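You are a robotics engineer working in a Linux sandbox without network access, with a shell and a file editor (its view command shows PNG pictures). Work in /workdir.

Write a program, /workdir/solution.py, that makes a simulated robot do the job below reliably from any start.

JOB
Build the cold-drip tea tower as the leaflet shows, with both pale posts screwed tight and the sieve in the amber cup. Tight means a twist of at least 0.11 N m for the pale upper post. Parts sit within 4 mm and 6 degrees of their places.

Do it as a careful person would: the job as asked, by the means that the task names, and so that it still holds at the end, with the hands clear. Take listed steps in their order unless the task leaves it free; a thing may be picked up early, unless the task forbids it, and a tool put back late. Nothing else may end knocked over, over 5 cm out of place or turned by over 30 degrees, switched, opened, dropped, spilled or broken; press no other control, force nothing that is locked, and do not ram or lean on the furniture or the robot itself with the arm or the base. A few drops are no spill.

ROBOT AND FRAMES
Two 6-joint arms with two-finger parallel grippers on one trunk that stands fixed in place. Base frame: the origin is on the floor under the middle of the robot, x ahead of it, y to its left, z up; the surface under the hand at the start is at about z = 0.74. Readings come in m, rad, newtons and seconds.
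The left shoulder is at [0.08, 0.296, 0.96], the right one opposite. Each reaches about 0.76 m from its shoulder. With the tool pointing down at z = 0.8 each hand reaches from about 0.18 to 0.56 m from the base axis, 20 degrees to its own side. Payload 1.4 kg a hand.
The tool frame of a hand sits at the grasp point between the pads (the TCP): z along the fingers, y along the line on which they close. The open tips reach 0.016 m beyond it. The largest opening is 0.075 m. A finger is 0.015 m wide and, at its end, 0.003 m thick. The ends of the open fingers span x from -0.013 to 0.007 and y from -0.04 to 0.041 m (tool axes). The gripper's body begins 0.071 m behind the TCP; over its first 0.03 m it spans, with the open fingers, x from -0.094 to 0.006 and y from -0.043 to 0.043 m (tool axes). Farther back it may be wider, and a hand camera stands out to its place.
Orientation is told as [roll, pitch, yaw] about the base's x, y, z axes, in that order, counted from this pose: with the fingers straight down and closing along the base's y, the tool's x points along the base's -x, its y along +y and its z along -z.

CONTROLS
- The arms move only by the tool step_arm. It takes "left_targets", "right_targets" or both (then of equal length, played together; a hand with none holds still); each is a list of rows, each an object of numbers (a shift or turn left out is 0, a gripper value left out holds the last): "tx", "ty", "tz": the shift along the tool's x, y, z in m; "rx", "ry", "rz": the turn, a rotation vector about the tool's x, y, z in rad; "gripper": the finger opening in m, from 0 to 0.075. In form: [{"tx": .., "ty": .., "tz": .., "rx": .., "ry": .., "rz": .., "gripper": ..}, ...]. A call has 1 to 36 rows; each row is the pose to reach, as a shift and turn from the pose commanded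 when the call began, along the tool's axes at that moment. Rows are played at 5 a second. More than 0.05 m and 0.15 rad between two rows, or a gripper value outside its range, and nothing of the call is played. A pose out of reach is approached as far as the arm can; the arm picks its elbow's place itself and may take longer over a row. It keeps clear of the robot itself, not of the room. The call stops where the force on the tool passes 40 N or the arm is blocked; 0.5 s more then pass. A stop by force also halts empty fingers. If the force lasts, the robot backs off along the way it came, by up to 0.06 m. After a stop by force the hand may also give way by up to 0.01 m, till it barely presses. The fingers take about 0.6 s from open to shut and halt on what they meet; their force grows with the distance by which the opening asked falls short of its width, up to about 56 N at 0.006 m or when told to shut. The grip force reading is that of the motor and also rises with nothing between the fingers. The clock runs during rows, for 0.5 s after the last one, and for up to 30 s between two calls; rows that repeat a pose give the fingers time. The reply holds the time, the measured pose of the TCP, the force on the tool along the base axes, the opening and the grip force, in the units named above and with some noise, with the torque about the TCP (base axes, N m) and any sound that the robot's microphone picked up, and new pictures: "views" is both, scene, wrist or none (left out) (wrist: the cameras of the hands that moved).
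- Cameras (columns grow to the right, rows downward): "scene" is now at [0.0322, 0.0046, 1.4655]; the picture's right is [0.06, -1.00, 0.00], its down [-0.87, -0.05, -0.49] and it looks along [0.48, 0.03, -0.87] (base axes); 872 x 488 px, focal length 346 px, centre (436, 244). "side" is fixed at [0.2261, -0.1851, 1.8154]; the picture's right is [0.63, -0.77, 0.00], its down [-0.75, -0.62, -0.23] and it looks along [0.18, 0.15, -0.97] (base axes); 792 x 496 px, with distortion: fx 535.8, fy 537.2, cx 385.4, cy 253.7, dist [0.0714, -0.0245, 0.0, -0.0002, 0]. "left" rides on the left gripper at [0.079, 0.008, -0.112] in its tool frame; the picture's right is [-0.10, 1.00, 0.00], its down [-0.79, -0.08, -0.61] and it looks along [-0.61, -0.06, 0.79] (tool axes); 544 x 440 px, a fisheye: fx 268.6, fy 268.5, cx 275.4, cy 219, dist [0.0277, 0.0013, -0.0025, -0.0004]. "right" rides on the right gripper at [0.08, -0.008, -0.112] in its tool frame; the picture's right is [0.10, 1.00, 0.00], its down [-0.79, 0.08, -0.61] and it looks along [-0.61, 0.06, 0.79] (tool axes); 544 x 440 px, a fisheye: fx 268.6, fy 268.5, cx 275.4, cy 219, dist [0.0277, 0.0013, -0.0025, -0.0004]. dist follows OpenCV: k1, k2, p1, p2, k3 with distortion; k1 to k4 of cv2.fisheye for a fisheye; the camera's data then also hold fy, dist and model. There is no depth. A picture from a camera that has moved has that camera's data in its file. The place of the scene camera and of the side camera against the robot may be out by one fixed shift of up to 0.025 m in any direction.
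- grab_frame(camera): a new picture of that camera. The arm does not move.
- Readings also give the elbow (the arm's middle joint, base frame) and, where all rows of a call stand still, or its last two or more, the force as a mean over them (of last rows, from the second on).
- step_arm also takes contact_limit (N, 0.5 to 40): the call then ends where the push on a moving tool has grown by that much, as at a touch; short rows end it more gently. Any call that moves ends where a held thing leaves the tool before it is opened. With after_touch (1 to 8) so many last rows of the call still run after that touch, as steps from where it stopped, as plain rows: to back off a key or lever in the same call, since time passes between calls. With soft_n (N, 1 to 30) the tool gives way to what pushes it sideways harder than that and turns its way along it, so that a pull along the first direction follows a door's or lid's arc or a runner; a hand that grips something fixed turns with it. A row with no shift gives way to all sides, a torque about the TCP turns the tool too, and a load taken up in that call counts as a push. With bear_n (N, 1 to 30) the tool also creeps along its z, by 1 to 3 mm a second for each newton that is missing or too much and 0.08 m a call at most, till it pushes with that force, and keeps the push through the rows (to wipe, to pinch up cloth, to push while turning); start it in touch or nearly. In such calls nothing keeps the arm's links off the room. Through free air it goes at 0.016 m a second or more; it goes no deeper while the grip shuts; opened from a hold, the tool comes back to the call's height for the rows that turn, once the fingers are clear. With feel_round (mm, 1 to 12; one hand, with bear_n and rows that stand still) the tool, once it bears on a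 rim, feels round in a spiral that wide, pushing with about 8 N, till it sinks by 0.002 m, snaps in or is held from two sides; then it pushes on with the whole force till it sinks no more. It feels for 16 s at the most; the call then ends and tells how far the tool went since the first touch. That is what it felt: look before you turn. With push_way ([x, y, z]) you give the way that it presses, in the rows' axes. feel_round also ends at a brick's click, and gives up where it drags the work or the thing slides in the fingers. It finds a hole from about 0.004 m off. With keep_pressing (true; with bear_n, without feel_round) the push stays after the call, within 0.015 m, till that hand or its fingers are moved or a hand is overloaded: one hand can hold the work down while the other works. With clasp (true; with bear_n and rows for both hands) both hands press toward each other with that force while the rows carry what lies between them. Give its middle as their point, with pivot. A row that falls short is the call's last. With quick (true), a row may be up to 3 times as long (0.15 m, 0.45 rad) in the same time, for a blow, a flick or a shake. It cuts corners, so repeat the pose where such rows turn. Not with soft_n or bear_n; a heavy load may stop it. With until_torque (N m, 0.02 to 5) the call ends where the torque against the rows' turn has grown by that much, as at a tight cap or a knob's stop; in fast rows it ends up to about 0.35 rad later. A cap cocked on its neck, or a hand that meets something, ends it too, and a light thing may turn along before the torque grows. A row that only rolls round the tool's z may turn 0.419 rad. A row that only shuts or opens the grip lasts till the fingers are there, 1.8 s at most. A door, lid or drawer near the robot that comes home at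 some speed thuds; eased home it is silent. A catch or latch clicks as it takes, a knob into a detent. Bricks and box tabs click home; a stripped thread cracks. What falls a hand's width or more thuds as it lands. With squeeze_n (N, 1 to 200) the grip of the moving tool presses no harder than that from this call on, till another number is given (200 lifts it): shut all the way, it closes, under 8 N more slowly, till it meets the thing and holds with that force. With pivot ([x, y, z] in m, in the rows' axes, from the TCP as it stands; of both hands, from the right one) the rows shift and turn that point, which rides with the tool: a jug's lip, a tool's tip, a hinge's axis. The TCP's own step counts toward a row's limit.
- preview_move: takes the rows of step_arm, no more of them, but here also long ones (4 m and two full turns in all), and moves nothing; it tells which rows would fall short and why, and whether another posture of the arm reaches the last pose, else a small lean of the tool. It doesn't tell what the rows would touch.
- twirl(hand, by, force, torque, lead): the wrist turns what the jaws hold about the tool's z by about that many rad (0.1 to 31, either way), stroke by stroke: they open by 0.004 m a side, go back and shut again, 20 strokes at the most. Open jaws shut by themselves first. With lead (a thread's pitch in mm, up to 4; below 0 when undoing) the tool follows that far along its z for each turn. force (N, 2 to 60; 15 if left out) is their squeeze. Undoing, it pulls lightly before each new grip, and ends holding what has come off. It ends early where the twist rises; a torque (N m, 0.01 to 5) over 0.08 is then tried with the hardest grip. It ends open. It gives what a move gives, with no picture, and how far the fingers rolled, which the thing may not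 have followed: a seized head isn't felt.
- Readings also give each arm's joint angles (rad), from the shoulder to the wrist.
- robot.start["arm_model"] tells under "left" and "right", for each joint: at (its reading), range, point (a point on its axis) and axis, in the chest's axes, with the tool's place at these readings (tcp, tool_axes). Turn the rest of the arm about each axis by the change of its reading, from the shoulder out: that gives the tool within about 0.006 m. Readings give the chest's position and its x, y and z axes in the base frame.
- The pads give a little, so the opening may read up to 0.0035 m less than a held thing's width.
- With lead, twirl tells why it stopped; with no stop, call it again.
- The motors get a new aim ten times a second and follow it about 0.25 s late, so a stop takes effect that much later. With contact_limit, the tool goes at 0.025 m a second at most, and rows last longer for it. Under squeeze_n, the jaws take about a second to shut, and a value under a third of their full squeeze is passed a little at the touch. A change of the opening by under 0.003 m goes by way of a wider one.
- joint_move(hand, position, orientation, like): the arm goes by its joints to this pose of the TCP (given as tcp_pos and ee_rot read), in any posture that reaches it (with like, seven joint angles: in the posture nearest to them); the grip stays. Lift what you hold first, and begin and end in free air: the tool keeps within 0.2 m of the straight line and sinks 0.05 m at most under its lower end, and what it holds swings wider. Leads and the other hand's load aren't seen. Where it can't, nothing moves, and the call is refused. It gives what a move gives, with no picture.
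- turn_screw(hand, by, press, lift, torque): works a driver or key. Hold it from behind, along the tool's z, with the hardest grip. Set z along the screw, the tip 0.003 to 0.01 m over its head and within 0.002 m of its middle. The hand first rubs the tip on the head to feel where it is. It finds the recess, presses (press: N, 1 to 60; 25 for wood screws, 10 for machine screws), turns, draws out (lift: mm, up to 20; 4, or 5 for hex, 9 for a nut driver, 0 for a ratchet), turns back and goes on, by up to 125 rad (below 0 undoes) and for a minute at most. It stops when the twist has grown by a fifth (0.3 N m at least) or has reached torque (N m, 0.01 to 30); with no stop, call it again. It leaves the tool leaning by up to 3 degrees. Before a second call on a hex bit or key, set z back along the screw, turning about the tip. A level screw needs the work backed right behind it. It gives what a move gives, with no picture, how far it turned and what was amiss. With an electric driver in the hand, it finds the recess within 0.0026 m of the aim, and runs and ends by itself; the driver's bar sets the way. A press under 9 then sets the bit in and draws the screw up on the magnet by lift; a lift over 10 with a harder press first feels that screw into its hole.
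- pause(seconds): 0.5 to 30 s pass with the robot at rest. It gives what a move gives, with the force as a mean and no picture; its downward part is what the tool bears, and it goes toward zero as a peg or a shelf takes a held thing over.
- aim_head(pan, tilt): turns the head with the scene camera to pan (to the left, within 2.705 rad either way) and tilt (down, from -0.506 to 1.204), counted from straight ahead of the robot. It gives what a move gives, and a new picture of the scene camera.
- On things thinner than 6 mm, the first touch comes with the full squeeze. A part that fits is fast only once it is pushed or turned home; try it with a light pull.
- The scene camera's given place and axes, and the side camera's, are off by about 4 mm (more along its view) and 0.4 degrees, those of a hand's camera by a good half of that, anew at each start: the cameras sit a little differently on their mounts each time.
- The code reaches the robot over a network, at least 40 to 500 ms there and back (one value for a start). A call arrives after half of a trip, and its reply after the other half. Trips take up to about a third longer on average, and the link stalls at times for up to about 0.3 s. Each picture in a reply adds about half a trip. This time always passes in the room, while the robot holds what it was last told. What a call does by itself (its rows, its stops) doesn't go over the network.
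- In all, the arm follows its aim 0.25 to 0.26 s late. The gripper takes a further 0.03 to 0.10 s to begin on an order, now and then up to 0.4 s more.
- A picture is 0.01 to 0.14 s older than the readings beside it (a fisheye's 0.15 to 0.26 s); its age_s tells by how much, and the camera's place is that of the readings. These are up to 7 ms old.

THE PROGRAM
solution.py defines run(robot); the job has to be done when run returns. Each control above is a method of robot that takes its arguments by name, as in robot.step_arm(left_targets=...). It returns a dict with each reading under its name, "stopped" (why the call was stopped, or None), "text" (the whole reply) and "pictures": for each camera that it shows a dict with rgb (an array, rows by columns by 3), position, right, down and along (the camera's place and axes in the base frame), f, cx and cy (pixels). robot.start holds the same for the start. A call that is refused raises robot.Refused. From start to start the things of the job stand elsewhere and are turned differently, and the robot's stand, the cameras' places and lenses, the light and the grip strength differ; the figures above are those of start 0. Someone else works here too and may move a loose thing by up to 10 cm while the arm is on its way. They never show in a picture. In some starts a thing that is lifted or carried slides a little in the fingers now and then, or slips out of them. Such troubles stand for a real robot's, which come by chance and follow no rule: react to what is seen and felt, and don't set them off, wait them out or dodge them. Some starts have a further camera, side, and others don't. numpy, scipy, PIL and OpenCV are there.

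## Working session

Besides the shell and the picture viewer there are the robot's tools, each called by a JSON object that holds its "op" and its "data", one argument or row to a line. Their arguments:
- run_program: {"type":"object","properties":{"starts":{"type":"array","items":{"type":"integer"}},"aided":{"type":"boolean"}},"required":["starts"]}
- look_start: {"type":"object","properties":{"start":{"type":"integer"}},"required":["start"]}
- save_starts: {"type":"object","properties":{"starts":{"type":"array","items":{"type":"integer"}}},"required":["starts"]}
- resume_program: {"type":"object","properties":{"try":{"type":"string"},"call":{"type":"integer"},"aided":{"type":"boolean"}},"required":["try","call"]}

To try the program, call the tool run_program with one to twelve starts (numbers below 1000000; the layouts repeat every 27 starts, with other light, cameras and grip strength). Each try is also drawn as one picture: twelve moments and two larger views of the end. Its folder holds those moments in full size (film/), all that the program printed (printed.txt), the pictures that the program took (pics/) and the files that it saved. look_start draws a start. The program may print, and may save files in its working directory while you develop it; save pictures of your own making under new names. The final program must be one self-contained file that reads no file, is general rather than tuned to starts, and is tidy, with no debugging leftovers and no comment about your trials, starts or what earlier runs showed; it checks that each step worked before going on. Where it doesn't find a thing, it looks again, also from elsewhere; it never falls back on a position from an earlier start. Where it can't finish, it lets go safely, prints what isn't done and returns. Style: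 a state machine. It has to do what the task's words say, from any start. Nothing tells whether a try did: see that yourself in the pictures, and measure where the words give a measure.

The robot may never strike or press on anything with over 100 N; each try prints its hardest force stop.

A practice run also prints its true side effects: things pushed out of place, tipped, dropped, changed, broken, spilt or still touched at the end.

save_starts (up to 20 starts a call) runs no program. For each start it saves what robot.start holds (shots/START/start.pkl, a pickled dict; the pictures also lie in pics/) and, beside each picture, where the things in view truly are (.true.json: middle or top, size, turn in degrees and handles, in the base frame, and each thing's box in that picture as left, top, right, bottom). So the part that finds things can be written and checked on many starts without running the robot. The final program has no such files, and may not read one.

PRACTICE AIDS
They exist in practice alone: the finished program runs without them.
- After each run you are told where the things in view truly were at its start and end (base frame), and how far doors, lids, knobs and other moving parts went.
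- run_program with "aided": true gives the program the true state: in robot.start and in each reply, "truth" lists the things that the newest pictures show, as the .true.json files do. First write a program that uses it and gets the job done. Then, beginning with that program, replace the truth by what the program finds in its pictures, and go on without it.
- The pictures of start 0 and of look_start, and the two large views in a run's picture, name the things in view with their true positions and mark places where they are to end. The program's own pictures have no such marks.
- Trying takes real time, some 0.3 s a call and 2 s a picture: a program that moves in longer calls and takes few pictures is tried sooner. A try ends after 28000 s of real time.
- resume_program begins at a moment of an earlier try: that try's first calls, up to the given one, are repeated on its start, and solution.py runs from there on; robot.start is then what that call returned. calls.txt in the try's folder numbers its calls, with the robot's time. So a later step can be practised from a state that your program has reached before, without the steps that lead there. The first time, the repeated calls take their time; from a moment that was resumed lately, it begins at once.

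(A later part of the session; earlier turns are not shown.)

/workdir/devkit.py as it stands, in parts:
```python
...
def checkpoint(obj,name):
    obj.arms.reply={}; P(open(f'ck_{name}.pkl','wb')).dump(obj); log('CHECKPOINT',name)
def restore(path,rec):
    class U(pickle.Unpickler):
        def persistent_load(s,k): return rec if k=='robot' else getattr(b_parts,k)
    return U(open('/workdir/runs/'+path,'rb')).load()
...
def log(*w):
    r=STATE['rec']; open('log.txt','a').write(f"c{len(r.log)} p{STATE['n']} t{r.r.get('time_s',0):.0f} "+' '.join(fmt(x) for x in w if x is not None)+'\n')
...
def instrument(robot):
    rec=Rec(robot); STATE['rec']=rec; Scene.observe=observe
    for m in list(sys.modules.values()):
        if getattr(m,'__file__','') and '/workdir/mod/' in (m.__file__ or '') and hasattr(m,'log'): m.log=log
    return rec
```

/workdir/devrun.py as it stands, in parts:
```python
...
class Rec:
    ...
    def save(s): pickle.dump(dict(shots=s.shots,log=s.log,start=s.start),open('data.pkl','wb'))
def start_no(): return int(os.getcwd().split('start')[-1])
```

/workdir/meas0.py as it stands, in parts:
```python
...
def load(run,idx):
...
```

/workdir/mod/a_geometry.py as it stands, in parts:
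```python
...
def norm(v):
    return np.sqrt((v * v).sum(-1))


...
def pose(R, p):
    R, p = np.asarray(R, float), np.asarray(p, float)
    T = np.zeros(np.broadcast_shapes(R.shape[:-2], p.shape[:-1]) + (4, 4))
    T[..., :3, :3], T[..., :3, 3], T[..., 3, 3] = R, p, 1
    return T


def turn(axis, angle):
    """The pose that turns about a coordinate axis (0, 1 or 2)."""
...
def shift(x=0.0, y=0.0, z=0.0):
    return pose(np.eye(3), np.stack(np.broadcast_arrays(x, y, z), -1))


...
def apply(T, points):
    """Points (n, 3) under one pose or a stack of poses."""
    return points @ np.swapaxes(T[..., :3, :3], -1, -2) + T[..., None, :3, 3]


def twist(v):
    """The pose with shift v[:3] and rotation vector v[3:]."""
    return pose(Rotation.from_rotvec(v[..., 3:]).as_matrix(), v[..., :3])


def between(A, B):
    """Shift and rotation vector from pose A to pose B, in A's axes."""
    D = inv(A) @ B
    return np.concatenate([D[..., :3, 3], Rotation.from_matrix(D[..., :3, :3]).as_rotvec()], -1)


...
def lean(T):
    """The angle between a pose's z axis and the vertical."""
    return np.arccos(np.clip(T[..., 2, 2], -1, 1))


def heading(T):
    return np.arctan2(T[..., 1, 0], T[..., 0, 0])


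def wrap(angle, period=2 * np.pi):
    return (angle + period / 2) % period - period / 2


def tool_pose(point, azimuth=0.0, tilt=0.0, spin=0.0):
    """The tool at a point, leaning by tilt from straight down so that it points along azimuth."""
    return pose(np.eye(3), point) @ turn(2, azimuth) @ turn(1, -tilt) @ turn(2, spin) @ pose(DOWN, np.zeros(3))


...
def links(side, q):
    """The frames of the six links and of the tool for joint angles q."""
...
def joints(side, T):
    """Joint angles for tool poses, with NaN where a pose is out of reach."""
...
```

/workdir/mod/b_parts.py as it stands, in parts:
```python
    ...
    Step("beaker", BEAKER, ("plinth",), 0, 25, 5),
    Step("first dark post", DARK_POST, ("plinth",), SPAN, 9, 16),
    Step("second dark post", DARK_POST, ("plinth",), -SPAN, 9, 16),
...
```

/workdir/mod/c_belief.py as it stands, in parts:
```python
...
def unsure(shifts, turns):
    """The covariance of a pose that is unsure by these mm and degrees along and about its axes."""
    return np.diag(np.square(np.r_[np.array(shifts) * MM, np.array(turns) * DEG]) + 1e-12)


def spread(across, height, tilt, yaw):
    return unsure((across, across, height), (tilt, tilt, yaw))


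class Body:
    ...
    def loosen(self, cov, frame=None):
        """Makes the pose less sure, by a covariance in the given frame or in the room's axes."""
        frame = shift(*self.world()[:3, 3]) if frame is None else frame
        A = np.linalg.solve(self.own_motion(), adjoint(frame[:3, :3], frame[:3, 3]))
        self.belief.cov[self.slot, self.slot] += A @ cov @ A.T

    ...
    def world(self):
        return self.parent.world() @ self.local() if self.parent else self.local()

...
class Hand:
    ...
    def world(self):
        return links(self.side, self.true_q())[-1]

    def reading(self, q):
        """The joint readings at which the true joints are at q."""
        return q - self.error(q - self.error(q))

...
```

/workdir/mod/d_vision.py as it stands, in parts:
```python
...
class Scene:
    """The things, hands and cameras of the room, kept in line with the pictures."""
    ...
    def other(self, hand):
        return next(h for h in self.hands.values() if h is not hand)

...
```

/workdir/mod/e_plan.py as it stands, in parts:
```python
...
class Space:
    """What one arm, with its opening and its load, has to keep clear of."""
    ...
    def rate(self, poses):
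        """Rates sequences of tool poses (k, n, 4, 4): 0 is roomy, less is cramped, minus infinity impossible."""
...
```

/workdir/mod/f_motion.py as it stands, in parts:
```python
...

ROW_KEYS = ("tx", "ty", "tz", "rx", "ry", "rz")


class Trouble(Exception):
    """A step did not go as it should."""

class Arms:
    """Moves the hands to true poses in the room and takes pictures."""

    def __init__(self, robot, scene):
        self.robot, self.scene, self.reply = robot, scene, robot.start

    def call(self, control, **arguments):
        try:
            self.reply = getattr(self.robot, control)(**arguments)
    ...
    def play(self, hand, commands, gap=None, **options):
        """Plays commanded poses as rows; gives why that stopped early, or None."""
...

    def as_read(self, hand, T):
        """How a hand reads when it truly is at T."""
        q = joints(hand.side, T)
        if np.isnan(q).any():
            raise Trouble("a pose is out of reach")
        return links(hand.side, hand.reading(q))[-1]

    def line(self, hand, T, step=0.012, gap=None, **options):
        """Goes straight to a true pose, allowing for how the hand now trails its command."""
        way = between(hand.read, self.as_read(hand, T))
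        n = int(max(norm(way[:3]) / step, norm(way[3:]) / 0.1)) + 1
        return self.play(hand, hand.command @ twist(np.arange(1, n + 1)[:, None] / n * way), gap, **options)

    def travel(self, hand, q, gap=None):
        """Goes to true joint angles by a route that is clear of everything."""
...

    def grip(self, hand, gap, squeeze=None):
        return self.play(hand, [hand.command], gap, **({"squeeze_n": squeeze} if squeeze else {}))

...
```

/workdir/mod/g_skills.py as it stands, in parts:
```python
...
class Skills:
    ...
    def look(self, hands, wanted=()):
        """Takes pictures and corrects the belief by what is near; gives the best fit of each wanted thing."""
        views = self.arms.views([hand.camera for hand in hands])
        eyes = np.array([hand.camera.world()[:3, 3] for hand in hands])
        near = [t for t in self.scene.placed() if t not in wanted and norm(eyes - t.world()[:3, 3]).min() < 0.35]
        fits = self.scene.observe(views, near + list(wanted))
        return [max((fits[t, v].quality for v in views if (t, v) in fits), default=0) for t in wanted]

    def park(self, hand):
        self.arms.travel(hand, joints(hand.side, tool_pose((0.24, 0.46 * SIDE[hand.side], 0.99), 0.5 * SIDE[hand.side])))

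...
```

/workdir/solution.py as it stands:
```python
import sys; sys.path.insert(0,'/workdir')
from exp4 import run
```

{"op": "run_program", "data": {
  "starts": [3]
}}

```text
start 3: the program ran to its end; ended at 448 s after 360 calls; force stops 0; side effects: none; picture: runs/013_start3/film.png
truly, at the start (base frame, m): tower plinth middle [0.315, 0.029, 0.755], turned 3.0 degrees; dark lower post middle [0.479, 0.369, 0.811], turned -95.0 degrees; dark lower post middle [0.474, 0.31, 0.811], turned -95.0 degrees; wooden yoke middle [0.379, 0.28, 0.754], turned 67.0 degrees; wooden yoke middle [0.513, 0.049, 0.746], turned -21.0 degrees; glass beaker middle [0.277, -0.353, 0.769], turned -7.0 degrees; amber brewing cup middle [0.518, -0.415, 0.77], turned -105.0 degrees; steel sieve middle [0.558, -0.134, 0.765], turned -15.0 degrees; blue water flask middle [0.537, -0.329, 0.776], turned -80.0 degrees; wooden flask lid middle [0.268, -0.238, 0.754], turned -1.0 degrees; pale upper post middle [0.467, 0.24, 0.795], turned 85.0 degrees; pale upper post middle [0.461, 0.18, 0.795], turned 85.0 degrees; post board middle [0.406, 0.281, 0.753], turned -95.0 degrees; glassware board middle [0.416, -0.258, 0.75], turned -90.0 degrees
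truly, at the end (base frame, m): tower plinth middle [0.315, 0.029, 0.755], turned 3.0 degrees; dark lower post middle [0.479, 0.369, 0.811], turned -95.0 degrees; dark lower post middle [0.474, 0.31, 0.811], turned -95.0 degrees; wooden yoke middle [0.379, 0.28, 0.754], turned 67.0 degrees; wooden yoke middle [0.513, 0.049, 0.746], turned -21.0 degrees; glass beaker middle [0.277, -0.353, 0.769], turned -7.0 degrees; amber brewing cup middle [0.518, -0.415, 0.77], turned -105.0 degrees; steel sieve middle [0.558, -0.134, 0.765], turned -15.0 degrees; blue water flask middle [0.537, -0.329, 0.776], turned -80.0 degrees; wooden flask lid middle [0.268, -0.238, 0.754], turned -1.0 degrees; pale upper post middle [0.467, 0.24, 0.795], turned 85.0 degrees; pale upper post middle [0.461, 0.18, 0.795], turned 85.0 degrees; post board middle [0.406, 0.281, 0.753], turned -95.0 degrees; glassware board middle [0.416, -0.258, 0.75], turned -90.0 degrees
```

```bash
cd /workdir; python3 - <<'E'
from dev import *
E=np.load('runs/013_start3/e.npy').reshape(8,5,9,9)
for k in range(5): print(k,np.sqrt((norm(E[:,k,:,:3])**2).mean(0))/MM)
print(np.sqrt((E[:,:,-1,3:]**2).mean((0,1)))/DEG)
for t in (0,1):
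  for j in range(6): print('J',j+1,' | '.join(' '.join('%5.2f'%v for v in E[t,k,::2,3+j]/DEG) for k in range(5)))
  print()
E
```

```text
0 [5.09 3.3  3.32 3.36 3.38 3.38 3.37 3.42 3.42]
1 [2.85 2.29 2.32 2.31 2.31 2.36 2.37 2.38 2.39]
2 [2.4  2.2  2.19 2.21 2.23 2.22 2.23 2.22 2.21]
3 [2.18 2.   2.01 2.03 2.03 2.08 2.1  2.09 2.1 ]
4 [2.35 2.22 2.22 2.19 2.21 2.21 2.22 2.19 2.22]
[0.13 0.2  0.19 0.6  0.37 0.35]
J 1  0.39  0.26  0.24  0.26  0.25 |  0.09  0.02  0.01  0.07  0.11 |  0.10  0.10  0.10  0.09  0.07 | -0.00 -0.00 -0.01 -0.01  0.01 | -0.17 -0.17 -0.18 -0.18 -0.21
J 2 -0.13 -0.16 -0.20 -0.18 -0.20 | -0.16 -0.14 -0.16 -0.11 -0.13 | -0.08 -0.06 -0.05 -0.05 -0.02 | -0.09 -0.08 -0.07 -0.08 -0.07 | -0.10 -0.08 -0.08 -0.09 -0.08
J 3 -0.16 -0.03  0.03  0.00  0.02 | -0.09  0.01  0.08  0.01  0.02 | -0.50 -0.53 -0.48 -0.43 -0.51 | -0.05 -0.03  0.01  0.05  0.13 |  0.03  0.04  0.09  0.12  0.11
J 4  1.64  0.87  0.84  0.86  0.86 |  0.90  0.46  0.41  0.54  0.55 |  0.94  0.94  0.89  0.84  1.00 |  0.48  0.46  0.40  0.37  0.23 |  0.45  0.42  0.37  0.34  0.39
J 5  0.23  0.28  0.29  0.22  0.23 |  0.35  0.46  0.47  0.28  0.25 |  0.34  0.33  0.34  0.34  0.38 |  0.41  0.41  0.41  0.42  0.38 |  0.54  0.54  0.54  0.55  0.63
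J 6 -0.75 -0.56 -0.55 -0.56 -0.56 | -0.45 -0.36 -0.35 -0.45 -0.47 | -0.37 -0.38 -0.37 -0.37 -0.39 | -0.31 -0.31 -0.31 -0.30 -0.27 | -0.18 -0.18 -0.18 -0.17 -0.13

J 1 -0.20 -0.27 -0.28 -0.29 -0.30 | -0.08 -0.13 -0.12 -0.13 -0.08 | -0.17 -0.16 -0.17 -0.18 -0.15 | -0.09 -0.10 -0.09 -0.14 -0.14 | -0.16 -0.14 -0.14 -0.14 -0.12
J 2 -0.19 -0.20 -0.19 -0.16 -0.15 | -0.13 -0.07 -0.08 -0.05 -0.07 | -0.33 -0.29 -0.29 -0.23 -0.20 | -0.37 -0.28 -0.29 -0.28 -0.29 | -0.23 -0.28 -0.28 -0.19 -0.21
J 3  0.68  0.70  0.64  0.59  0.51 | -0.06 -0.07 -0.01 -0.02  0.03 |  0.14  0.15  0.20  0.10  0.09 |  0.09 -0.01  0.05  0.11  0.15 |  0.01  0.16  0.19  0.09  0.16
J 4 -1.70 -1.03 -0.98 -0.96 -0.89 |  0.57  0.35  0.30  0.34  0.31 |  0.34  0.29  0.25  0.40  0.37 |  0.43  0.56  0.51  0.44  0.41 |  0.49  0.27  0.24  0.37  0.32
J 5 -0.70 -0.05 -0.05 -0.04 -0.04 | -0.12 -0.03 -0.03 -0.03 -0.06 | -0.04 -0.05 -0.04 -0.03 -0.05 | -0.09 -0.09 -0.09 -0.06 -0.06 |  0.06  0.04  0.12  0.12  0.11
J 6 -0.56 -0.19 -0.18 -0.18 -0.17 | -0.21 -0.17 -0.18 -0.17 -0.21 | -0.19 -0.19 -0.19 -0.18 -0.21 | -0.25 -0.25 -0.25 -0.21 -0.21 | -0.06 -0.08  0.02  0.02  0.00
```

```bash
cd /workdir; cat > exp4.py <<'E'
from devkit import *
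def run(robot):
    rec=instrument(robot); sc=Scene(rec.start); arms=Arms(rec,sc); k=start_no(); side='left' if k%2 else 'right'; hand=sc.hands[side]; R=np.random.default_rng(k); out=[]
    arms.travel(sc.other(hand),joints(sc.other(hand).side,tool_pose((.24,-.46*SIDE[side],.99),-.5*SIDE[side])))
    for trial in range(3):
        T=tool_pose((R.uniform(.35,.55),R.uniform(0,.15)*SIDE[side],.93),R.uniform(-.8,.2)*SIDE[side],R.uniform(.5,.9)); arms.travel(hand,joints(side,T)); arms.call('pause',seconds=.5)
        for k in range(45):
            q0=hand.q; c0=joints(side,hand.command); c=q0+R.uniform(-1,1,6)*np.array([.55,.55,.65,1.2,1.2,1.1])*DEG
            arms.play(hand,[links(side,c0+(c-c0)*s)[-1] for s in (.33,.67,1,1,1)]); out.append((q0,c0,c,hand.q))
    np.save('e.npy',out)
E
cat > an8.py <<'E'
from dev import *
import glob
im=np.full((900,1500,3),255,np.uint8)
for f,col in zip(sorted(glob.glob(f'runs/{sys.argv[1]}_*/e.npy')),((255,0,0),(0,150,0),(0,0,255))):
  E=np.load(f)/DEG
  for j in range(6):
    ox,oy=(j%3)*500+250,(j//3)*450+225; s=350 if j<3 else 180; cv2.line(im,(ox-240,oy),(ox+240,oy),(0,0,0)); cv2.line(im,(ox,oy-210),(ox,oy+210),(0,0,0)); cv2.line(im,(ox-200,oy+200),(ox+200,oy-200),(200,200,200))
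    for v in (-1,-.5,.5,1):
        if abs(v*s)<240: cv2.line(im,(int(ox+v*s),oy-6),(int(ox+v*s),oy+6),(0,0,0))
    for q0,c0,c,q in E: cv2.circle(im,(int(ox+(c-q0)[j]*s),int(oy-(q-q0)[j]*s)),2,col,-1)
Image.fromarray(im).save('tmp/m.png')
E
```

```text
(no output)
```

{"op": "run_program", "data": {
  "starts": [3,8],
  "aided": true
}}

```text
start 3: the program ran to its end; ended at 244 s after 142 calls; force stops 0; side effects: none; picture: runs/014_start3/film.png
truly, at the start (base frame, m): tower plinth middle [0.315, 0.029, 0.755], turned 3.0 degrees; dark lower post middle [0.479, 0.369, 0.811], turned -95.0 degrees; dark lower post middle [0.474, 0.31, 0.811], turned -95.0 degrees; wooden yoke middle [0.379, 0.28, 0.754], turned 67.0 degrees; wooden yoke middle [0.513, 0.049, 0.746], turned -21.0 degrees; glass beaker middle [0.277, -0.353, 0.769], turned -7.0 degrees; amber brewing cup middle [0.518, -0.415, 0.77], turned -105.0 degrees; steel sieve middle [0.558, -0.134, 0.765], turned -15.0 degrees; blue water flask middle [0.537, -0.329, 0.776], turned -80.0 degrees; wooden flask lid middle [0.268, -0.238, 0.754], turned -1.0 degrees; pale upper post middle [0.467, 0.24, 0.795], turned 85.0 degrees; pale upper post middle [0.461, 0.18, 0.795], turned 85.0 degrees; post board middle [0.406, 0.281, 0.753], turned -95.0 degrees; glassware board middle [0.416, -0.258, 0.75], turned -90.0 degrees
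truly, at the end (base frame, m): tower plinth middle [0.315, 0.029, 0.755], turned 3.0 degrees; dark lower post middle [0.479, 0.369, 0.811], turned -95.0 degrees; dark lower post middle [0.474, 0.31, 0.811], turned -95.0 degrees; wooden yoke middle [0.379, 0.28, 0.754], turned 67.0 degrees; wooden yoke middle [0.513, 0.049, 0.746], turned -21.0 degrees; glass beaker middle [0.277, -0.353, 0.769], turned -7.0 degrees; amber brewing cup middle [0.518, -0.415, 0.77], turned -105.0 degrees; steel sieve middle [0.558, -0.134, 0.765], turned -15.0 degrees; blue water flask middle [0.537, -0.329, 0.776], turned -80.0 degrees; wooden flask lid middle [0.268, -0.238, 0.754], turned -1.0 degrees; pale upper post middle [0.467, 0.24, 0.795], turned 85.0 degrees; pale upper post middle [0.461, 0.18, 0.795], turned 85.0 degrees; post board middle [0.406, 0.281, 0.753], turned -95.0 degrees; glassware board middle [0.416, -0.258, 0.75], turned -90.0 degrees

start 8: the program ran to its end; ended at 245 s after 142 calls; force stops 0; side effects: none; picture: runs/014_start8/film.png
truly, at the start (base frame, m): tower plinth middle [0.549, 0.006, 0.755], turned 98.0 degrees; dark lower post middle [0.511, 0.362, 0.811], turned -89.0 degrees; dark lower post middle [0.513, 0.302, 0.811], turned -89.0 degrees; wooden yoke middle [0.387, 0.229, 0.754], turned -89.0 degrees; wooden yoke middle [0.448, 0.301, 0.754], turned -89.0 degrees; glass beaker middle [0.329, -0.134, 0.769], turned -13.0 degrees; amber brewing cup middle [0.44, -0.303, 0.778], turned -82.0 degrees; steel sieve middle [0.589, -0.326, 0.765], turned -82.0 degrees; blue water flask middle [0.44, -0.389, 0.787], turned -26.0 degrees; wooden flask lid middle [0.356, 0.027, 0.754], turned 8.0 degrees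; pale upper post middle [0.514, 0.232, 0.795], turned 91.0 degrees; pale upper post middle [0.515, 0.172, 0.795], turned 91.0 degrees; glassware board middle [0.466, -0.258, 0.75], turned -90.0 degrees; post board middle [0.448, 0.266, 0.753], turned -89.0 degrees
truly, at the end (base frame, m): tower plinth middle [0.549, 0.006, 0.755], turned 98.0 degrees; dark lower post middle [0.511, 0.362, 0.811], turned -89.0 degrees; dark lower post middle [0.513, 0.302, 0.811], turned -89.0 degrees; wooden yoke middle [0.387, 0.229, 0.754], turned -89.0 degrees; wooden yoke middle [0.448, 0.301, 0.754], turned -89.0 degrees; glass beaker middle [0.329, -0.134, 0.769], turned -13.0 degrees; amber brewing cup middle [0.44, -0.303, 0.778], turned -82.0 degrees; steel sieve middle [0.589, -0.326, 0.765], turned -82.0 degrees; blue water flask middle [0.44, -0.389, 0.787], turned -26.0 degrees; wooden flask lid middle [0.356, 0.027, 0.754], turned 8.0 degrees; pale upper post middle [0.514, 0.232, 0.795], turned 91.0 degrees; pale upper post middle [0.515, 0.172, 0.795], turned 91.0 degrees; glassware board middle [0.466, -0.258, 0.75], turned -90.0 degrees; tower leaflet middle [0.779, -0.221, 0.873], turned -104.0 degrees; post board middle [0.448, 0.266, 0.753], turned -89.0 degrees
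```

```bash
cd /workdir; python3 an8.py 014
```

```text
(no output)
```

View /workdir/tmp/m.png

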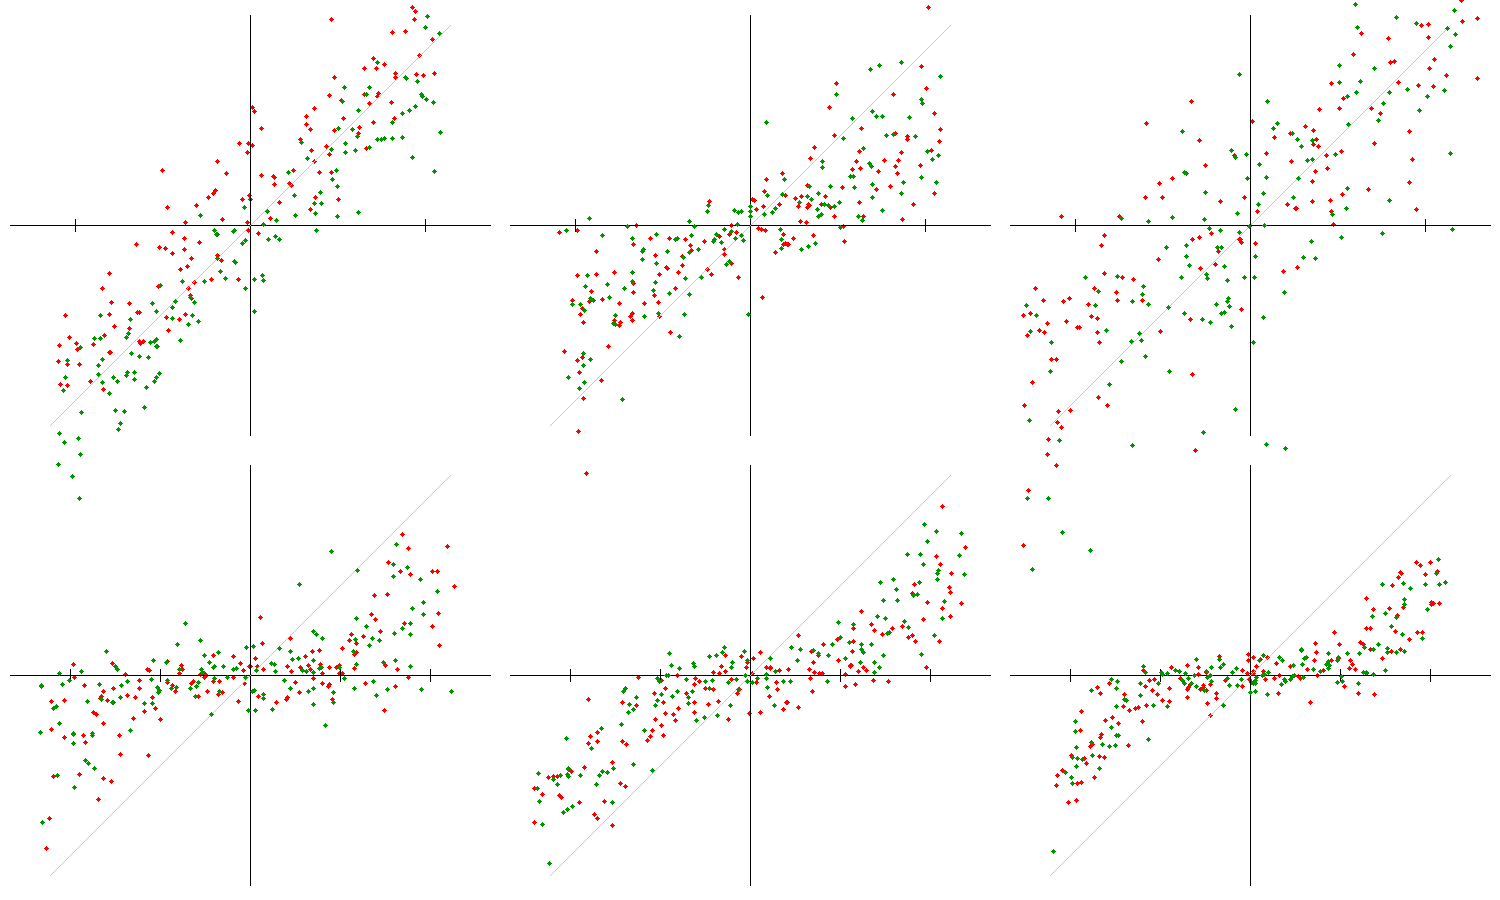

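```bash
cd /workdir; python3 - <<'E'
from dev import *
import glob
E=np.vstack([np.load(f) for f in sorted(glob.glob('runs/014_*/e.npy'))])/DEG
q0,c0,c,q=E.transpose(1,0,2)
for name,X in (('cmd,prevres',np.c_[c-q0,c0-q0]),('own err others',None)):
  for j in range(6):
    if X is None: A=np.c_[(c-q0)[:,j],np.delete(c-q,j,1),(c0-q0)[:,j]]
    else: A=X
    A=np.c_[A,np.ones(len(A))]; w=np.linalg.lstsq(A,(q-q0)[:,j],rcond=None)[0]; print(j+1,w,'rms %.3f'%((q-q0)[:,j]-A@w).std())
for f,side in zip(sorted(glob.glob('runs/014_*/e.npy')),('left','right')):
    E=np.load(f); T=links(side,E)[-1]; d=(T[:,2,:3,3]-T[:,0,:3,3])/MM; m=(T[:,3,:3,3]-T[:,0,:3,3])/MM; p=(T[:,1,:3,3]-T[:,0,:3,3])/MM
    A=np.c_[d,p,np.ones(len(d))]; w=np.linalg.lstsq(A,m,rcond=None)[0]; print(w.T,(m-A@w).std(0),(m-d).std(0),d.std(0))
E
```

```text
1 [ 0.93 -0.02 -0.01 -0.    0.01 -0.01 -0.45  0.01 -0.06  0.   -0.04 -0.01  0.  ] rms 0.120
2 [ 0.04  0.55 -0.03 -0.03  0.02 -0.    0.05 -0.07  0.04  0.06 -0.03 -0.01 -0.  ] rms 0.104
3 [-0.02  0.01  0.82  0.06 -0.01 -0.03 -0.12 -0.03 -0.2  -0.11  0.04 -0.01  0.02] rms 0.196
4 [-0.01 -0.04 -0.06  0.29 -0.02  0.02  0.    0.09  0.    0.11  0.01  0.01  0.02] rms 0.178
5 [-0.06 -0.01  0.03  0.01  0.46 -0.01  0.13 -0.01 -0.01  0.01  0.01 -0.   -0.04] rms 0.162
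6 [-0.1   0.01 -0.01 -0.01 -0.    0.36 -0.01  0.04  0.01 -0.01  0.04  0.02 -0.01] rms 0.136
1 [ 0.93  0.   -0.1  -0.02  0.08  0.02 -0.4  -0.  ] rms 0.117
2 [ 0.55  0.04  0.31 -0.01  0.04 -0.02 -0.07  0.  ] rms 0.085
3 [ 0.82 -0.22  0.41  0.14  0.01 -0.05 -0.09  0.03] rms 0.172
4 [ 0.32 -0.1  -0.05  0.41 -0.03 -0.    0.08  0.04] rms 0.157
5 [ 0.47  0.57  0.    0.01  0.01 -0.04 -0.01 -0.03] rms 0.144
6 [ 0.36  0.22  0.   -0.04 -0.02 -0.02  0.01 -0.01] rms 0.137
[[ 0.53  0.14  0.08 -0.11  0.    0.05 -0.16]
 [ 0.13  0.62 -0.08 -0.09 -0.02  0.16  0.43]
 [-0.04  0.01  0.67 -0.01  0.   -0.06 -0.34]] [0.84 1.02 0.88] [1.49 1.49 1.51] [2.91 3.   3.41]
[[ 0.46 -0.14  0.11 -0.05 -0.02  0.02  0.15]
 [-0.1   0.69  0.01  0.05 -0.16 -0.   -0.48]
 [-0.03 -0.05  0.64  0.03 -0.13 -0.04 -0.05]] [1.08 0.88 1.05] [1.74 1.27 1.78] [3.05 2.89 3.55]
```

```bash
cd /workdir; cat > exp4.py <<'E'
from devkit import *
def run(robot):
    rec=instrument(robot); sc=Scene(rec.start); arms=Arms(rec,sc); k=start_no(); side='left' if k%2 else 'right'; hand=sc.hands[side]; R=np.random.default_rng(k); out={}
    arms.travel(sc.other(hand),joints(sc.other(hand).side,tool_pose((.24,-.46*SIDE[side],.99),-.5*SIDE[side])))
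    AMP=np.array([.35,.35,.4,.9,.7,.7])*DEG; FR=np.array([.03,.12,.05,.5,.4,.4])*DEG
    def go(c,n,tail=()):
        c0=joints(side,hand.command); arms.play(hand,list(links(side,np.array([c0+(c-c0)*(i+1)/n for i in range(n)]+[c+t for t in tail]+[c,c]))[-1]))
    for trial in range(7):
        T0=tool_pose((R.uniform(.35,.55),R.uniform(0,.15)*SIDE[side],.95),R.uniform(-.8,.2)*SIDE[side],R.uniform(.5,.9)); f=apply(inv(T0),(T0[:3,3]-[0,0,.06])[None])
        def err(T): return ((apply(hand.read,f)-apply(T,f))[0])/MM
        for mode in ('dither','iter','ff'):
            arms.play(hand,[hand.command]); arms.travel(hand,joints(side,shift(z=.0)@T0)+[0,-.05,0,0,0,0]); E=[]
            T=shift(z=-.0)@T0; w=joints(side,T)
            if mode=='dither':
                for dz in (0,.004,.008,.012):
                    T=shift(z=-dz)@T0; go(joints(side,T),3,[AMP*(1-i/8)*(-1)**i for i in range(8)]); E.append(err(T))
            else:
                lead=lambda w: FR*np.clip((w-hand.q)/(.3*DEG),-1,1)*(mode=='ff')
                go(w+lead(w),4); E.append(err(T))
                for it in range(4):
                    go(joints(side,shift(*(-.8*err(T)*MM))@hand.command),1); E.append(err(T))
                for dz in (.004,.008,.012):
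                    e=err(T); T=shift(z=-dz)@T0
                    go(joints(side,shift(*(-.8*e*MM-[0,0,.004]))@hand.command),3); E.append(err(T))
            out.setdefault(mode,[]).append(E)
    for m,E in out.items(): E=np.array(E); print(m,'lat',np.sqrt((E[...,:2]**2).sum(2).mean(0)),'z',np.sqrt((E[...,2]**2).mean(0)),E[...,2].mean(0))
E
```

```text
(no output)
```

{"op": "run_program", "data": {
  "starts": [3,8],
  "aided": true
}}

```text
start 3: the program ran to its end; ended at 320 s after 183 calls; force stops 0; side effects: none; picture: runs/015_start3/film.png
truly, at the start (base frame, m): tower plinth middle [0.315, 0.029, 0.755], turned 3.0 degrees; dark lower post middle [0.479, 0.369, 0.811], turned -95.0 degrees; dark lower post middle [0.474, 0.31, 0.811], turned -95.0 degrees; wooden yoke middle [0.379, 0.28, 0.754], turned 67.0 degrees; wooden yoke middle [0.513, 0.049, 0.746], turned -21.0 degrees; glass beaker middle [0.277, -0.353, 0.769], turned -7.0 degrees; amber brewing cup middle [0.518, -0.415, 0.77], turned -105.0 degrees; steel sieve middle [0.558, -0.134, 0.765], turned -15.0 degrees; blue water flask middle [0.537, -0.329, 0.776], turned -80.0 degrees; wooden flask lid middle [0.268, -0.238, 0.754], turned -1.0 degrees; pale upper post middle [0.467, 0.24, 0.795], turned 85.0 degrees; pale upper post middle [0.461, 0.18, 0.795], turned 85.0 degrees; post board middle [0.406, 0.281, 0.753], turned -95.0 degrees; glassware board middle [0.416, -0.258, 0.75], turned -90.0 degrees
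truly, at the end (base frame, m): tower plinth middle [0.315, 0.029, 0.755], turned 3.0 degrees; dark lower post middle [0.479, 0.369, 0.811], turned -95.0 degrees; dark lower post middle [0.474, 0.31, 0.811], turned -95.0 degrees; wooden yoke middle [0.379, 0.28, 0.754], turned 67.0 degrees; wooden yoke middle [0.513, 0.049, 0.746], turned -21.0 degrees; glass beaker middle [0.277, -0.353, 0.769], turned -7.0 degrees; amber brewing cup middle [0.518, -0.415, 0.77], turned -105.0 degrees; steel sieve middle [0.558, -0.134, 0.765], turned -15.0 degrees; blue water flask middle [0.537, -0.329, 0.776], turned -80.0 degrees; wooden flask lid middle [0.268, -0.238, 0.754], turned -1.0 degrees; pale upper post middle [0.467, 0.24, 0.795], turned 85.0 degrees; pale upper post middle [0.461, 0.18, 0.795], turned 85.0 degrees; post board middle [0.406, 0.281, 0.753], turned -95.0 degrees; tower leaflet middle [0.758, -0.143, 0.873], turned -80.0 degrees; glassware board middle [0.416, -0.258, 0.75], turned -90.0 degrees
dither lat [1.66 1.57 1.94 1.74] z [1.62 1.76 1.56 1.34] [-0.91 -0.68 -1.14 -0.86]
iter lat [2.99 2.5  0.99 0.88 1.27 3.01 1.52 0.8 ] z [2.78 2.56 1.01 0.61 1.36 1.02 0.99 1.  ] [ 2.59 -2.3  -0.01  0.16 -0.7  -0.08  0.44  0.89]
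ff lat [1.27 1.33 0.97 1.01 0.78 2.9  2.21 0.96] z [1.19 1.25 0.97 0.85 0.49 1.19 1.01 0.65] [ 0.41 -0.74 -0.49  0.01 -0.16  0.2  -0.79 -0.36]

start 8: the program ran to its end; ended at 325 s after 183 calls; force stops 0; side effects: none; picture: runs/015_start8/film.png
truly, at the start (base frame, m): tower plinth middle [0.549, 0.006, 0.755], turned 98.0 degrees; dark lower post middle [0.511, 0.362, 0.811], turned -89.0 degrees; dark lower post middle [0.513, 0.302, 0.811], turned -89.0 degrees; wooden yoke middle [0.387, 0.229, 0.754], turned -89.0 degrees; wooden yoke middle [0.448, 0.301, 0.754], turned -89.0 degrees; glass beaker middle [0.329, -0.134, 0.769], turned -13.0 degrees; amber brewing cup middle [0.44, -0.303, 0.778], turned -82.0 degrees; steel sieve middle [0.589, -0.326, 0.765], turned -82.0 degrees; blue water flask middle [0.44, -0.389, 0.787], turned -26.0 degrees; wooden flask lid middle [0.356, 0.027, 0.754], turned 8.0 degrees; pale upper post middle [0.514, 0.232, 0.795], turned 91.0 degrees; pale upper post middle [0.515, 0.172, 0.795], turned 91.0 degrees; glassware board middle [0.466, -0.258, 0.75], turned -90.0 degrees; post board middle [0.448, 0.266, 0.753], turned -89.0 degrees
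truly, at the end (base frame, m): tower plinth middle [0.549, 0.006, 0.755], turned 98.0 degrees; dark lower post middle [0.511, 0.362, 0.811], turned -89.0 degrees; dark lower post middle [0.513, 0.302, 0.811], turned -89.0 degrees; wooden yoke middle [0.387, 0.229, 0.754], turned -89.0 degrees; wooden yoke middle [0.448, 0.301, 0.754], turned -89.0 degrees; glass beaker middle [0.329, -0.134, 0.769], turned -13.0 degrees; amber brewing cup middle [0.44, -0.303, 0.778], turned -82.0 degrees; steel sieve middle [0.589, -0.326, 0.765], turned -82.0 degrees; blue water flask middle [0.44, -0.389, 0.787], turned -26.0 degrees; wooden flask lid middle [0.356, 0.027, 0.754], turned 8.0 degrees; pale upper post middle [0.514, 0.232, 0.795], turned 91.0 degrees; pale upper post middle [0.515, 0.172, 0.795], turned 91.0 degrees; glassware board middle [0.466, -0.258, 0.75], turned -90.0 degrees; post board middle [0.448, 0.266, 0.753], turned -89.0 degrees
dither lat [1.93 1.87 2.38 2.56] z [1.51 1.06 1.14 1.09] [-0.08 -0.31 -0.54 -0.5 ]
iter lat [2.24 2.15 1.76 1.77 1.72 3.11 1.52 1.12] z [3.17 1.92 1.55 2.38 1.21 1.99 1.61 1.01] [ 3.06 -1.09  0.19 -1.51  0.52 -0.56  0.47 -0.08]
ff lat [1.1  1.18 1.1  0.77 0.92 3.46 2.94 1.08] z [1.05 1.05 1.23 0.75 0.3  1.19 0.56 1.24] [ 0.47 -0.61 -0.66 -0.29  0.1  -0.15 -0.35 -0.53]
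```

```bash
cd /workdir; python3 - <<'E'
s=open('mod/f_motion.py').read()
a=s.index('    def as_read('); b=s.index('    def grip(')
s=s[:a]+'''    def follow(self, hand, q, gap=None, **options):
        """Plays true joint angles as rows, leading each joint by its friction in the way that it turns."""
        if np.isnan(q).any():
            raise Trouble("a pose is out of reach")
        lead = np.nan_to_num(joints(hand.side, hand.command) - hand.q)
        lead, last, rows = np.clip(lead, -FRICTION - 0.3 * DEG, FRICTION + 0.3 * DEG), hand.q, []
        for row in hand.reading(q):
            lead = lead + (FRICTION * np.sign(row - last) - lead) * np.minimum(abs(row - last) / (0.3 * DEG), 1)
            rows.append(row + lead)
            last = row
        return self.play(hand, links(hand.side, np.array(rows + rows[-1:]))[-1], gap, **options)

    def line(self, hand, T, step=0.012, gap=None, **options):
        """Goes straight to a true pose; gives why that stopped early, or None."""
        way = between(hand.world(), T)
        n = int(max(norm(way[:3]) / step, norm(way[3:]) / 0.1)) + 1
        poses = hand.world() @ twist(np.arange(1, n + 1)[:, None] / n * way)
        return self.follow(hand, joints(hand.side, poses), gap, **options)

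    def travel(self, hand, q, gap=None):
        """Goes to true joint angles by a route that is clear of everything."""
        route = Space(self.scene, hand, max(gap or 0, hand.gap)).route(q)
        if route is None:
            raise Trouble("no clear way")
        rows = []
        for a, b in zip(route, route[1:]):
            poses = links(hand.side, np.linspace(a, b, 20))[-1]
            strides = between(poses[:-1], poses[1:])
            n = int(19 * max(norm(strides[:, :3]).max() / 0.038, norm(strides[:, 3:]).max() / 0.12)) + 1
            rows += list(a + np.r_[0.4 / n, np.arange(1, n) / n, 1 - 0.4 / n, 1][:, None] * (b - a))
        stopped = self.follow(hand, np.array(rows), gap)
        if stopped:
            raise Trouble(f"a move was cut short ({stopped})")

'''+s[b:]
s=s.replace('ROW_KEYS = ("tx", "ty", "tz", "rx", "ry", "rz")\n','ROW_KEYS = ("tx", "ty", "tz", "rx", "ry", "rz")\nFRICTION = np.array([0.03, 0.12, 0.05, 0.5, 0.4, 0.4]) * DEG\n')
open('mod/f_motion.py','w').write(s)
E
cat > exp5.py <<'E'
from devkit import *
def run(robot):
    rec=instrument(robot)
    sk=restore('012_start3/ck_pale.pkl',rec); sc,arms,plan=sk.scene,sk.arms,sk.plan; hand,post=plan.hand,plan.part
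    dark,plinth=sk.built['first dark post'],sk.built['plinth']
    sk.park(sc.other(hand)); PITCH=1.25*MM
    def axis(): return pose(np.eye(3),(plinth.world()@shift(62*MM))[:3,3])
    def turned(T,a): return axis()@turn(2,a)@shift(z=min(a,0)*PITCH/2/np.pi)@inv(axis())@T
    def ideal():
        P=post.world(); return pose(turn(2,heading(P))[:3,:3],[*axis()[:2,3],P[2,3]])@plan.grasp
    def room(T,sign):
        r=Space(sc,hand,.036,[post],alone=True).rate(np.array([[turned(T,sign*a*15*DEG)] for a in range(1,16)])); ok=np.r_[r>-1.5,False]; return int(ok.argmin())//3*45*DEG
    def report(tag):
        plinth.loosen(spread(1,0,0,1.5)); dark.loosen(spread(.2,.2,.5,.5)); q=sk.look([hand],[plinth,dark,post])
        log(tag,q,'post',between(dark.world()@shift(z=.1083),post.world())[:3]/MM,heading(post.world())/DEG,'plinth',plinth.world()[:2,3]/MM,heading(plinth.world())/DEG,'lean',lean(dark.world())/DEG,'gap',hand.gap*1e3,'F',hand.force,'T',np.array(arms.reply[hand.side+'_ft_torque']),arms.reply.get('sound'))
        return (inv(dark.world())@post.world())[2,3]-.1083
    arms.line(hand,ideal()); report('start'); total=0
    for k in range(14):
        T=ideal(); a=room(T,-1); h=(inv(dark.world())@post.world())[2,3]-.1083
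        steps=[a] if h>1.2*MM else [22.5*DEG]*int(round(a/22.5/DEG)); done=0
        for s in steps:
            if not s: continue
            n=int(s/.1)+1; st=arms.follow(hand,joints(hand.side,np.array([turned(T,-done-s*(i+1)/n) for i in range(n)]))); done+=s; total+=s
            post.loosen(unsure((.5,.2,.7),(.5,1,2)),hand.world()); log('stroke',s/DEG,total/DEG,st); report('after')
            if abs(wrap(heading(plinth.world())-3*DEG))>8*DEG: arms.grip(hand,.036); report('end'); arms.line(hand,hand.world()@shift(z=-.05)); return
        arms.grip(hand,.036); hand.held=None; post.put(post.world(),spread(.5,.5,1,2),dark); report('open')
        T=ideal(); a=room(T,1); n=int(a/.12)+1; arms.follow(hand,joints(hand.side,np.array([turned(T,a*(i+1)/n) for i in range(n)])))
        post.put(post.world()@turn(2,a),spread(.3,.5,.5,2),dark); report('back'); arms.line(hand,ideal())
        arms.grip(hand,0,25); post.put(post.world(),unsure((.7,.7,.7),(1,1,2)),hand); hand.held=post; checkpoint(sk,f's{k}')
E
sed -i 's/exp4/exp5/' solution.py
```

```text
(no output)
```

{"op": "resume_program", "data": {
  "try": "012_start3",
  "call": 167,
  "aided": true
}}

```text
start 3: the program crashed; ended at 265 s after 22 calls; force stops 0; side effects: none; picture: runs/016_start3/film.png
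truly, at the start (base frame, m): tower plinth middle [0.315, 0.029, 0.755], turned 3.0 degrees; dark lower post middle [0.479, 0.369, 0.811], turned -95.0 degrees; dark lower post middle [0.474, 0.31, 0.811], turned -95.0 degrees; wooden yoke middle [0.379, 0.28, 0.754], turned 67.0 degrees; wooden yoke middle [0.513, 0.049, 0.746], turned -21.0 degrees; glass beaker middle [0.277, -0.353, 0.769], turned -7.0 degrees; amber brewing cup middle [0.518, -0.415, 0.77], turned -105.0 degrees; steel sieve middle [0.558, -0.134, 0.765], turned -15.0 degrees; blue water flask middle [0.537, -0.329, 0.776], turned -80.0 degrees; wooden flask lid middle [0.268, -0.238, 0.754], turned -1.0 degrees; pale upper post middle [0.467, 0.24, 0.795], turned 85.0 degrees; pale upper post middle [0.461, 0.18, 0.795], turned 85.0 degrees; post board middle [0.406, 0.281, 0.753], turned -95.0 degrees; glassware board middle [0.416, -0.258, 0.75], turned -90.0 degrees
truly, at the end (base frame, m): tower plinth middle [0.315, 0.029, 0.755], turned 3.0 degrees; dark lower post middle [0.377, 0.032, 0.81], turned -178.0 degrees; dark lower post middle [0.253, 0.026, 0.81], turned -179.0 degrees; wooden yoke middle [0.315, 0.028, 0.852], turned 2.0 degrees; wooden yoke middle [0.513, 0.049, 0.746], turned -21.0 degrees; glass beaker middle [0.314, 0.03, 0.795], turned 33.0 degrees; amber brewing cup middle [0.518, -0.415, 0.77], turned -105.0 degrees; steel sieve middle [0.558, -0.134, 0.765], turned -15.0 degrees; blue water flask middle [0.537, -0.329, 0.776], turned -80.0 degrees; wooden flask lid middle [0.268, -0.238, 0.754], turned -1.0 degrees; pale upper post middle [0.377, 0.032, 0.909], turned 141.0 degrees; pale upper post middle [0.461, 0.18, 0.795], turned 85.0 degrees; post board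 middle [0.406, 0.281, 0.753], turned -95.0 degrees; glassware board middle [0.416, -0.258, 0.75], turned -90.0 degrees; tower leaflet middle [0.758, -0.143, 0.873], turned -80.0 degrees
Traceback (most recent call last):
  File "/workdir/exp5.py", line 27, in run
    T=ideal(); a=room(T,1); n=int(a/.12)+1; arms.follow(hand,joints(hand.side,np.array([turned(T,a*(i+1)/n) for i in range(n)])))
                                            ~~~~~~~~~~~^^^^^^^^^^^^^^^^^^^^^^^^^^^^^^^^^^^^^^^^^^^^^^^^^^^^^^^^^^^^^^^^^^^^^^^^^^
  File "/workdir/mod/f_motion.py", line 51, in follow
    return self.play(hand, links(hand.side, np.array(rows + rows[-1:]))[-1], gap, **options)
           ~~~~~~~~~^^^^^^^^^^^^^^^^^^^^^^^^^^^^^^^^^^^^^^^^^^^^^^^^^^^^^^^^^^^^^^^^^^^^^^^^
  File "/workdir/mod/f_motion.py", line 34, in play
    reply = self.call("step_arm", **{hand.side + "_targets": rows}, **options)
  File "/workdir/mod/f_motion.py", line 23, in call
    raise Trouble(f"a move was refused ({refusal})") from None
f_motion.Trouble: a move was refused (row 1 steps farther than a row can; nothing moved)
```

```bash
cd /workdir; d=$(ls -d runs/016*); echo $d; grep -v -e CHECK -e back -e open $d/log.txt | cut -c1-200; cat $d/printed.txt | tail -5
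```

```text
runs/016_start3
c4 p1 t231 start (0.741 0.9 0.629) post [ 0.66 -0.1   6.02] 47.2 plinth [314.76  28.42] 2.88 lean 0.34 gap 20.2 F [ 0.2 -0.4 -2.2] T [-0.11 -0.17  0.04]
c5 p1 t236 stroke 90 90
c7 p2 t237 after (0.793 0.803 0.823) post [-1.12 -0.71  6.13] -43 plinth [314.1   29.98] 2.58 lean 0.172 gap 20.2 F [-4.5  1.9 -1.8] T [-0.09  0.06  0.06]
c16 p4 t259 stroke 180 270
c18 p5 t260 after (0.781 0.768 0.851) post [-0.53 -0.6   5.13] -41.1 plinth [314.1   30.63] 2.66 lean 0.569 gap 20.6 F [-4.2  0.7 -1.7] T [-0.04 -0.01  0.04]
  File "/workdir/mod/f_motion.py", line 34, in play
    reply = self.call("step_arm", **{hand.side + "_targets": rows}, **options)
  File "/workdir/mod/f_motion.py", line 23, in call
    raise Trouble(f"a move was refused ({refusal})") from None
f_motion.Trouble: a move was refused (row 1 steps farther than a row can; nothing moved)
```

```bash
cd /workdir; python3 - <<'E'
s=open('mod/f_motion.py').read()
s=s.replace('''        for row in hand.reading(q):
''','''        for row in subdivide(hand.side, np.vstack([hand.q, hand.reading(q)])):
''')
a=s.index('        rows = []\n        for a, b in zip(route'); b=s.index('        if stopped:\n            raise Trouble(f"a move was cut')
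s=s[:a]+'''        rows = []
        for a, b in zip(route, route[1:]):
            ease = (b - a) * min(0.04 / (abs(b - a).max() + 1e-9), 0.3)
            rows += [a + ease, b - ease, b]
        stopped = self.follow(hand, np.array(rows), gap)
'''+s[b:]
s=s.replace('''class Arms:''','''def subdivide(side, q):
    """Rows of joint angles from the first of q through the others, in strides that the robot accepts."""
    rows = []
    for a, b in zip(q, q[1:]):
        poses = links(side, np.linspace(a, b, 11))[-1]
        strides = between(poses[:-1], poses[1:])
        n = int(10 * max(norm(strides[:, :3]).max() / 0.038, norm(strides[:, 3:]).max() / 0.12)) + 1
        rows += list(np.linspace(a, b, n + 1)[1:])
    return rows


class Arms:''')
open('mod/f_motion.py','w').write(s)
E
grep -e back -e open runs/016_start3/log.txt | cut -c1-200
```

```text
c10 p3 t240 open (0.783 0.87 0.818) post [-0.67 -0.49  5.95] -41.8 plinth [313.88  29.92] 2.5 lean 0.414 gap 36.6 F [-0.3  0.3 -0.4] T [0.01 0.   0.03]
c13 p4 t248 back (0.762 0.894 0.851) post [ 0.2  -0.11  4.43] 139 plinth [314.46  30.25] 2.71 lean 0.647 gap 36.6 F [-0.6  0.5  0.6] T [ 0.01  0.02 -0.02]
c21 p6 t264 open (0.784 0.856 0.842) post [-0.49 -0.5   4.96] -39.3 plinth [314.12  30.42] 2.58 lean 0.223 gap 35.3 F [-0.2  0.   0. ] T [-0.03  0.   -0.02]
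```

{"op": "resume_program", "data": {
  "try": "012_start3",
  "call": 167,
  "aided": true
}}

```text
start 3: the program ran to its end; ended at 638 s after 260 calls; force stops 0; side effects: tower high is still touched; picture: runs/017_start3/film.png
truly, at the start (base frame, m): tower plinth middle [0.315, 0.029, 0.755], turned 3.0 degrees; dark lower post middle [0.479, 0.369, 0.811], turned -95.0 degrees; dark lower post middle [0.474, 0.31, 0.811], turned -95.0 degrees; wooden yoke middle [0.379, 0.28, 0.754], turned 67.0 degrees; wooden yoke middle [0.513, 0.049, 0.746], turned -21.0 degrees; glass beaker middle [0.277, -0.353, 0.769], turned -7.0 degrees; amber brewing cup middle [0.518, -0.415, 0.77], turned -105.0 degrees; steel sieve middle [0.558, -0.134, 0.765], turned -15.0 degrees; blue water flask middle [0.537, -0.329, 0.776], turned -80.0 degrees; wooden flask lid middle [0.268, -0.238, 0.754], turned -1.0 degrees; pale upper post middle [0.467, 0.24, 0.795], turned 85.0 degrees; pale upper post middle [0.461, 0.18, 0.795], turned 85.0 degrees; post board middle [0.406, 0.281, 0.753], turned -95.0 degrees; glassware board middle [0.416, -0.258, 0.75], turned -90.0 degrees
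truly, at the end (base frame, m): tower plinth middle [0.315, 0.029, 0.755], turned 3.0 degrees; dark lower post middle [0.377, 0.031, 0.81], turned -178.0 degrees; dark lower post middle [0.253, 0.026, 0.81], turned -177.0 degrees; wooden yoke middle [0.315, 0.028, 0.852], turned 2.0 degrees; wooden yoke middle [0.513, 0.049, 0.746], turned -21.0 degrees; glass beaker middle [0.314, 0.03, 0.795], turned 33.0 degrees; amber brewing cup middle [0.518, -0.415, 0.77], turned -105.0 degrees; steel sieve middle [0.558, -0.134, 0.765], turned -15.0 degrees; blue water flask middle [0.537, -0.329, 0.776], turned -80.0 degrees; wooden flask lid middle [0.268, -0.238, 0.754], turned -1.0 degrees; pale upper post middle [0.377, 0.031, 0.905], turned 17.0 degrees; pale upper post middle [0.461, 0.18, 0.795], turned 85.0 degrees; post board middle [0.406, 0.281, 0.753], turned -95.0 degrees; glassware board middle [0.416, -0.258, 0.75], turned -90.0 degrees; tower leaflet middle [0.758, -0.143, 0.873], turned -80.0 degrees
```

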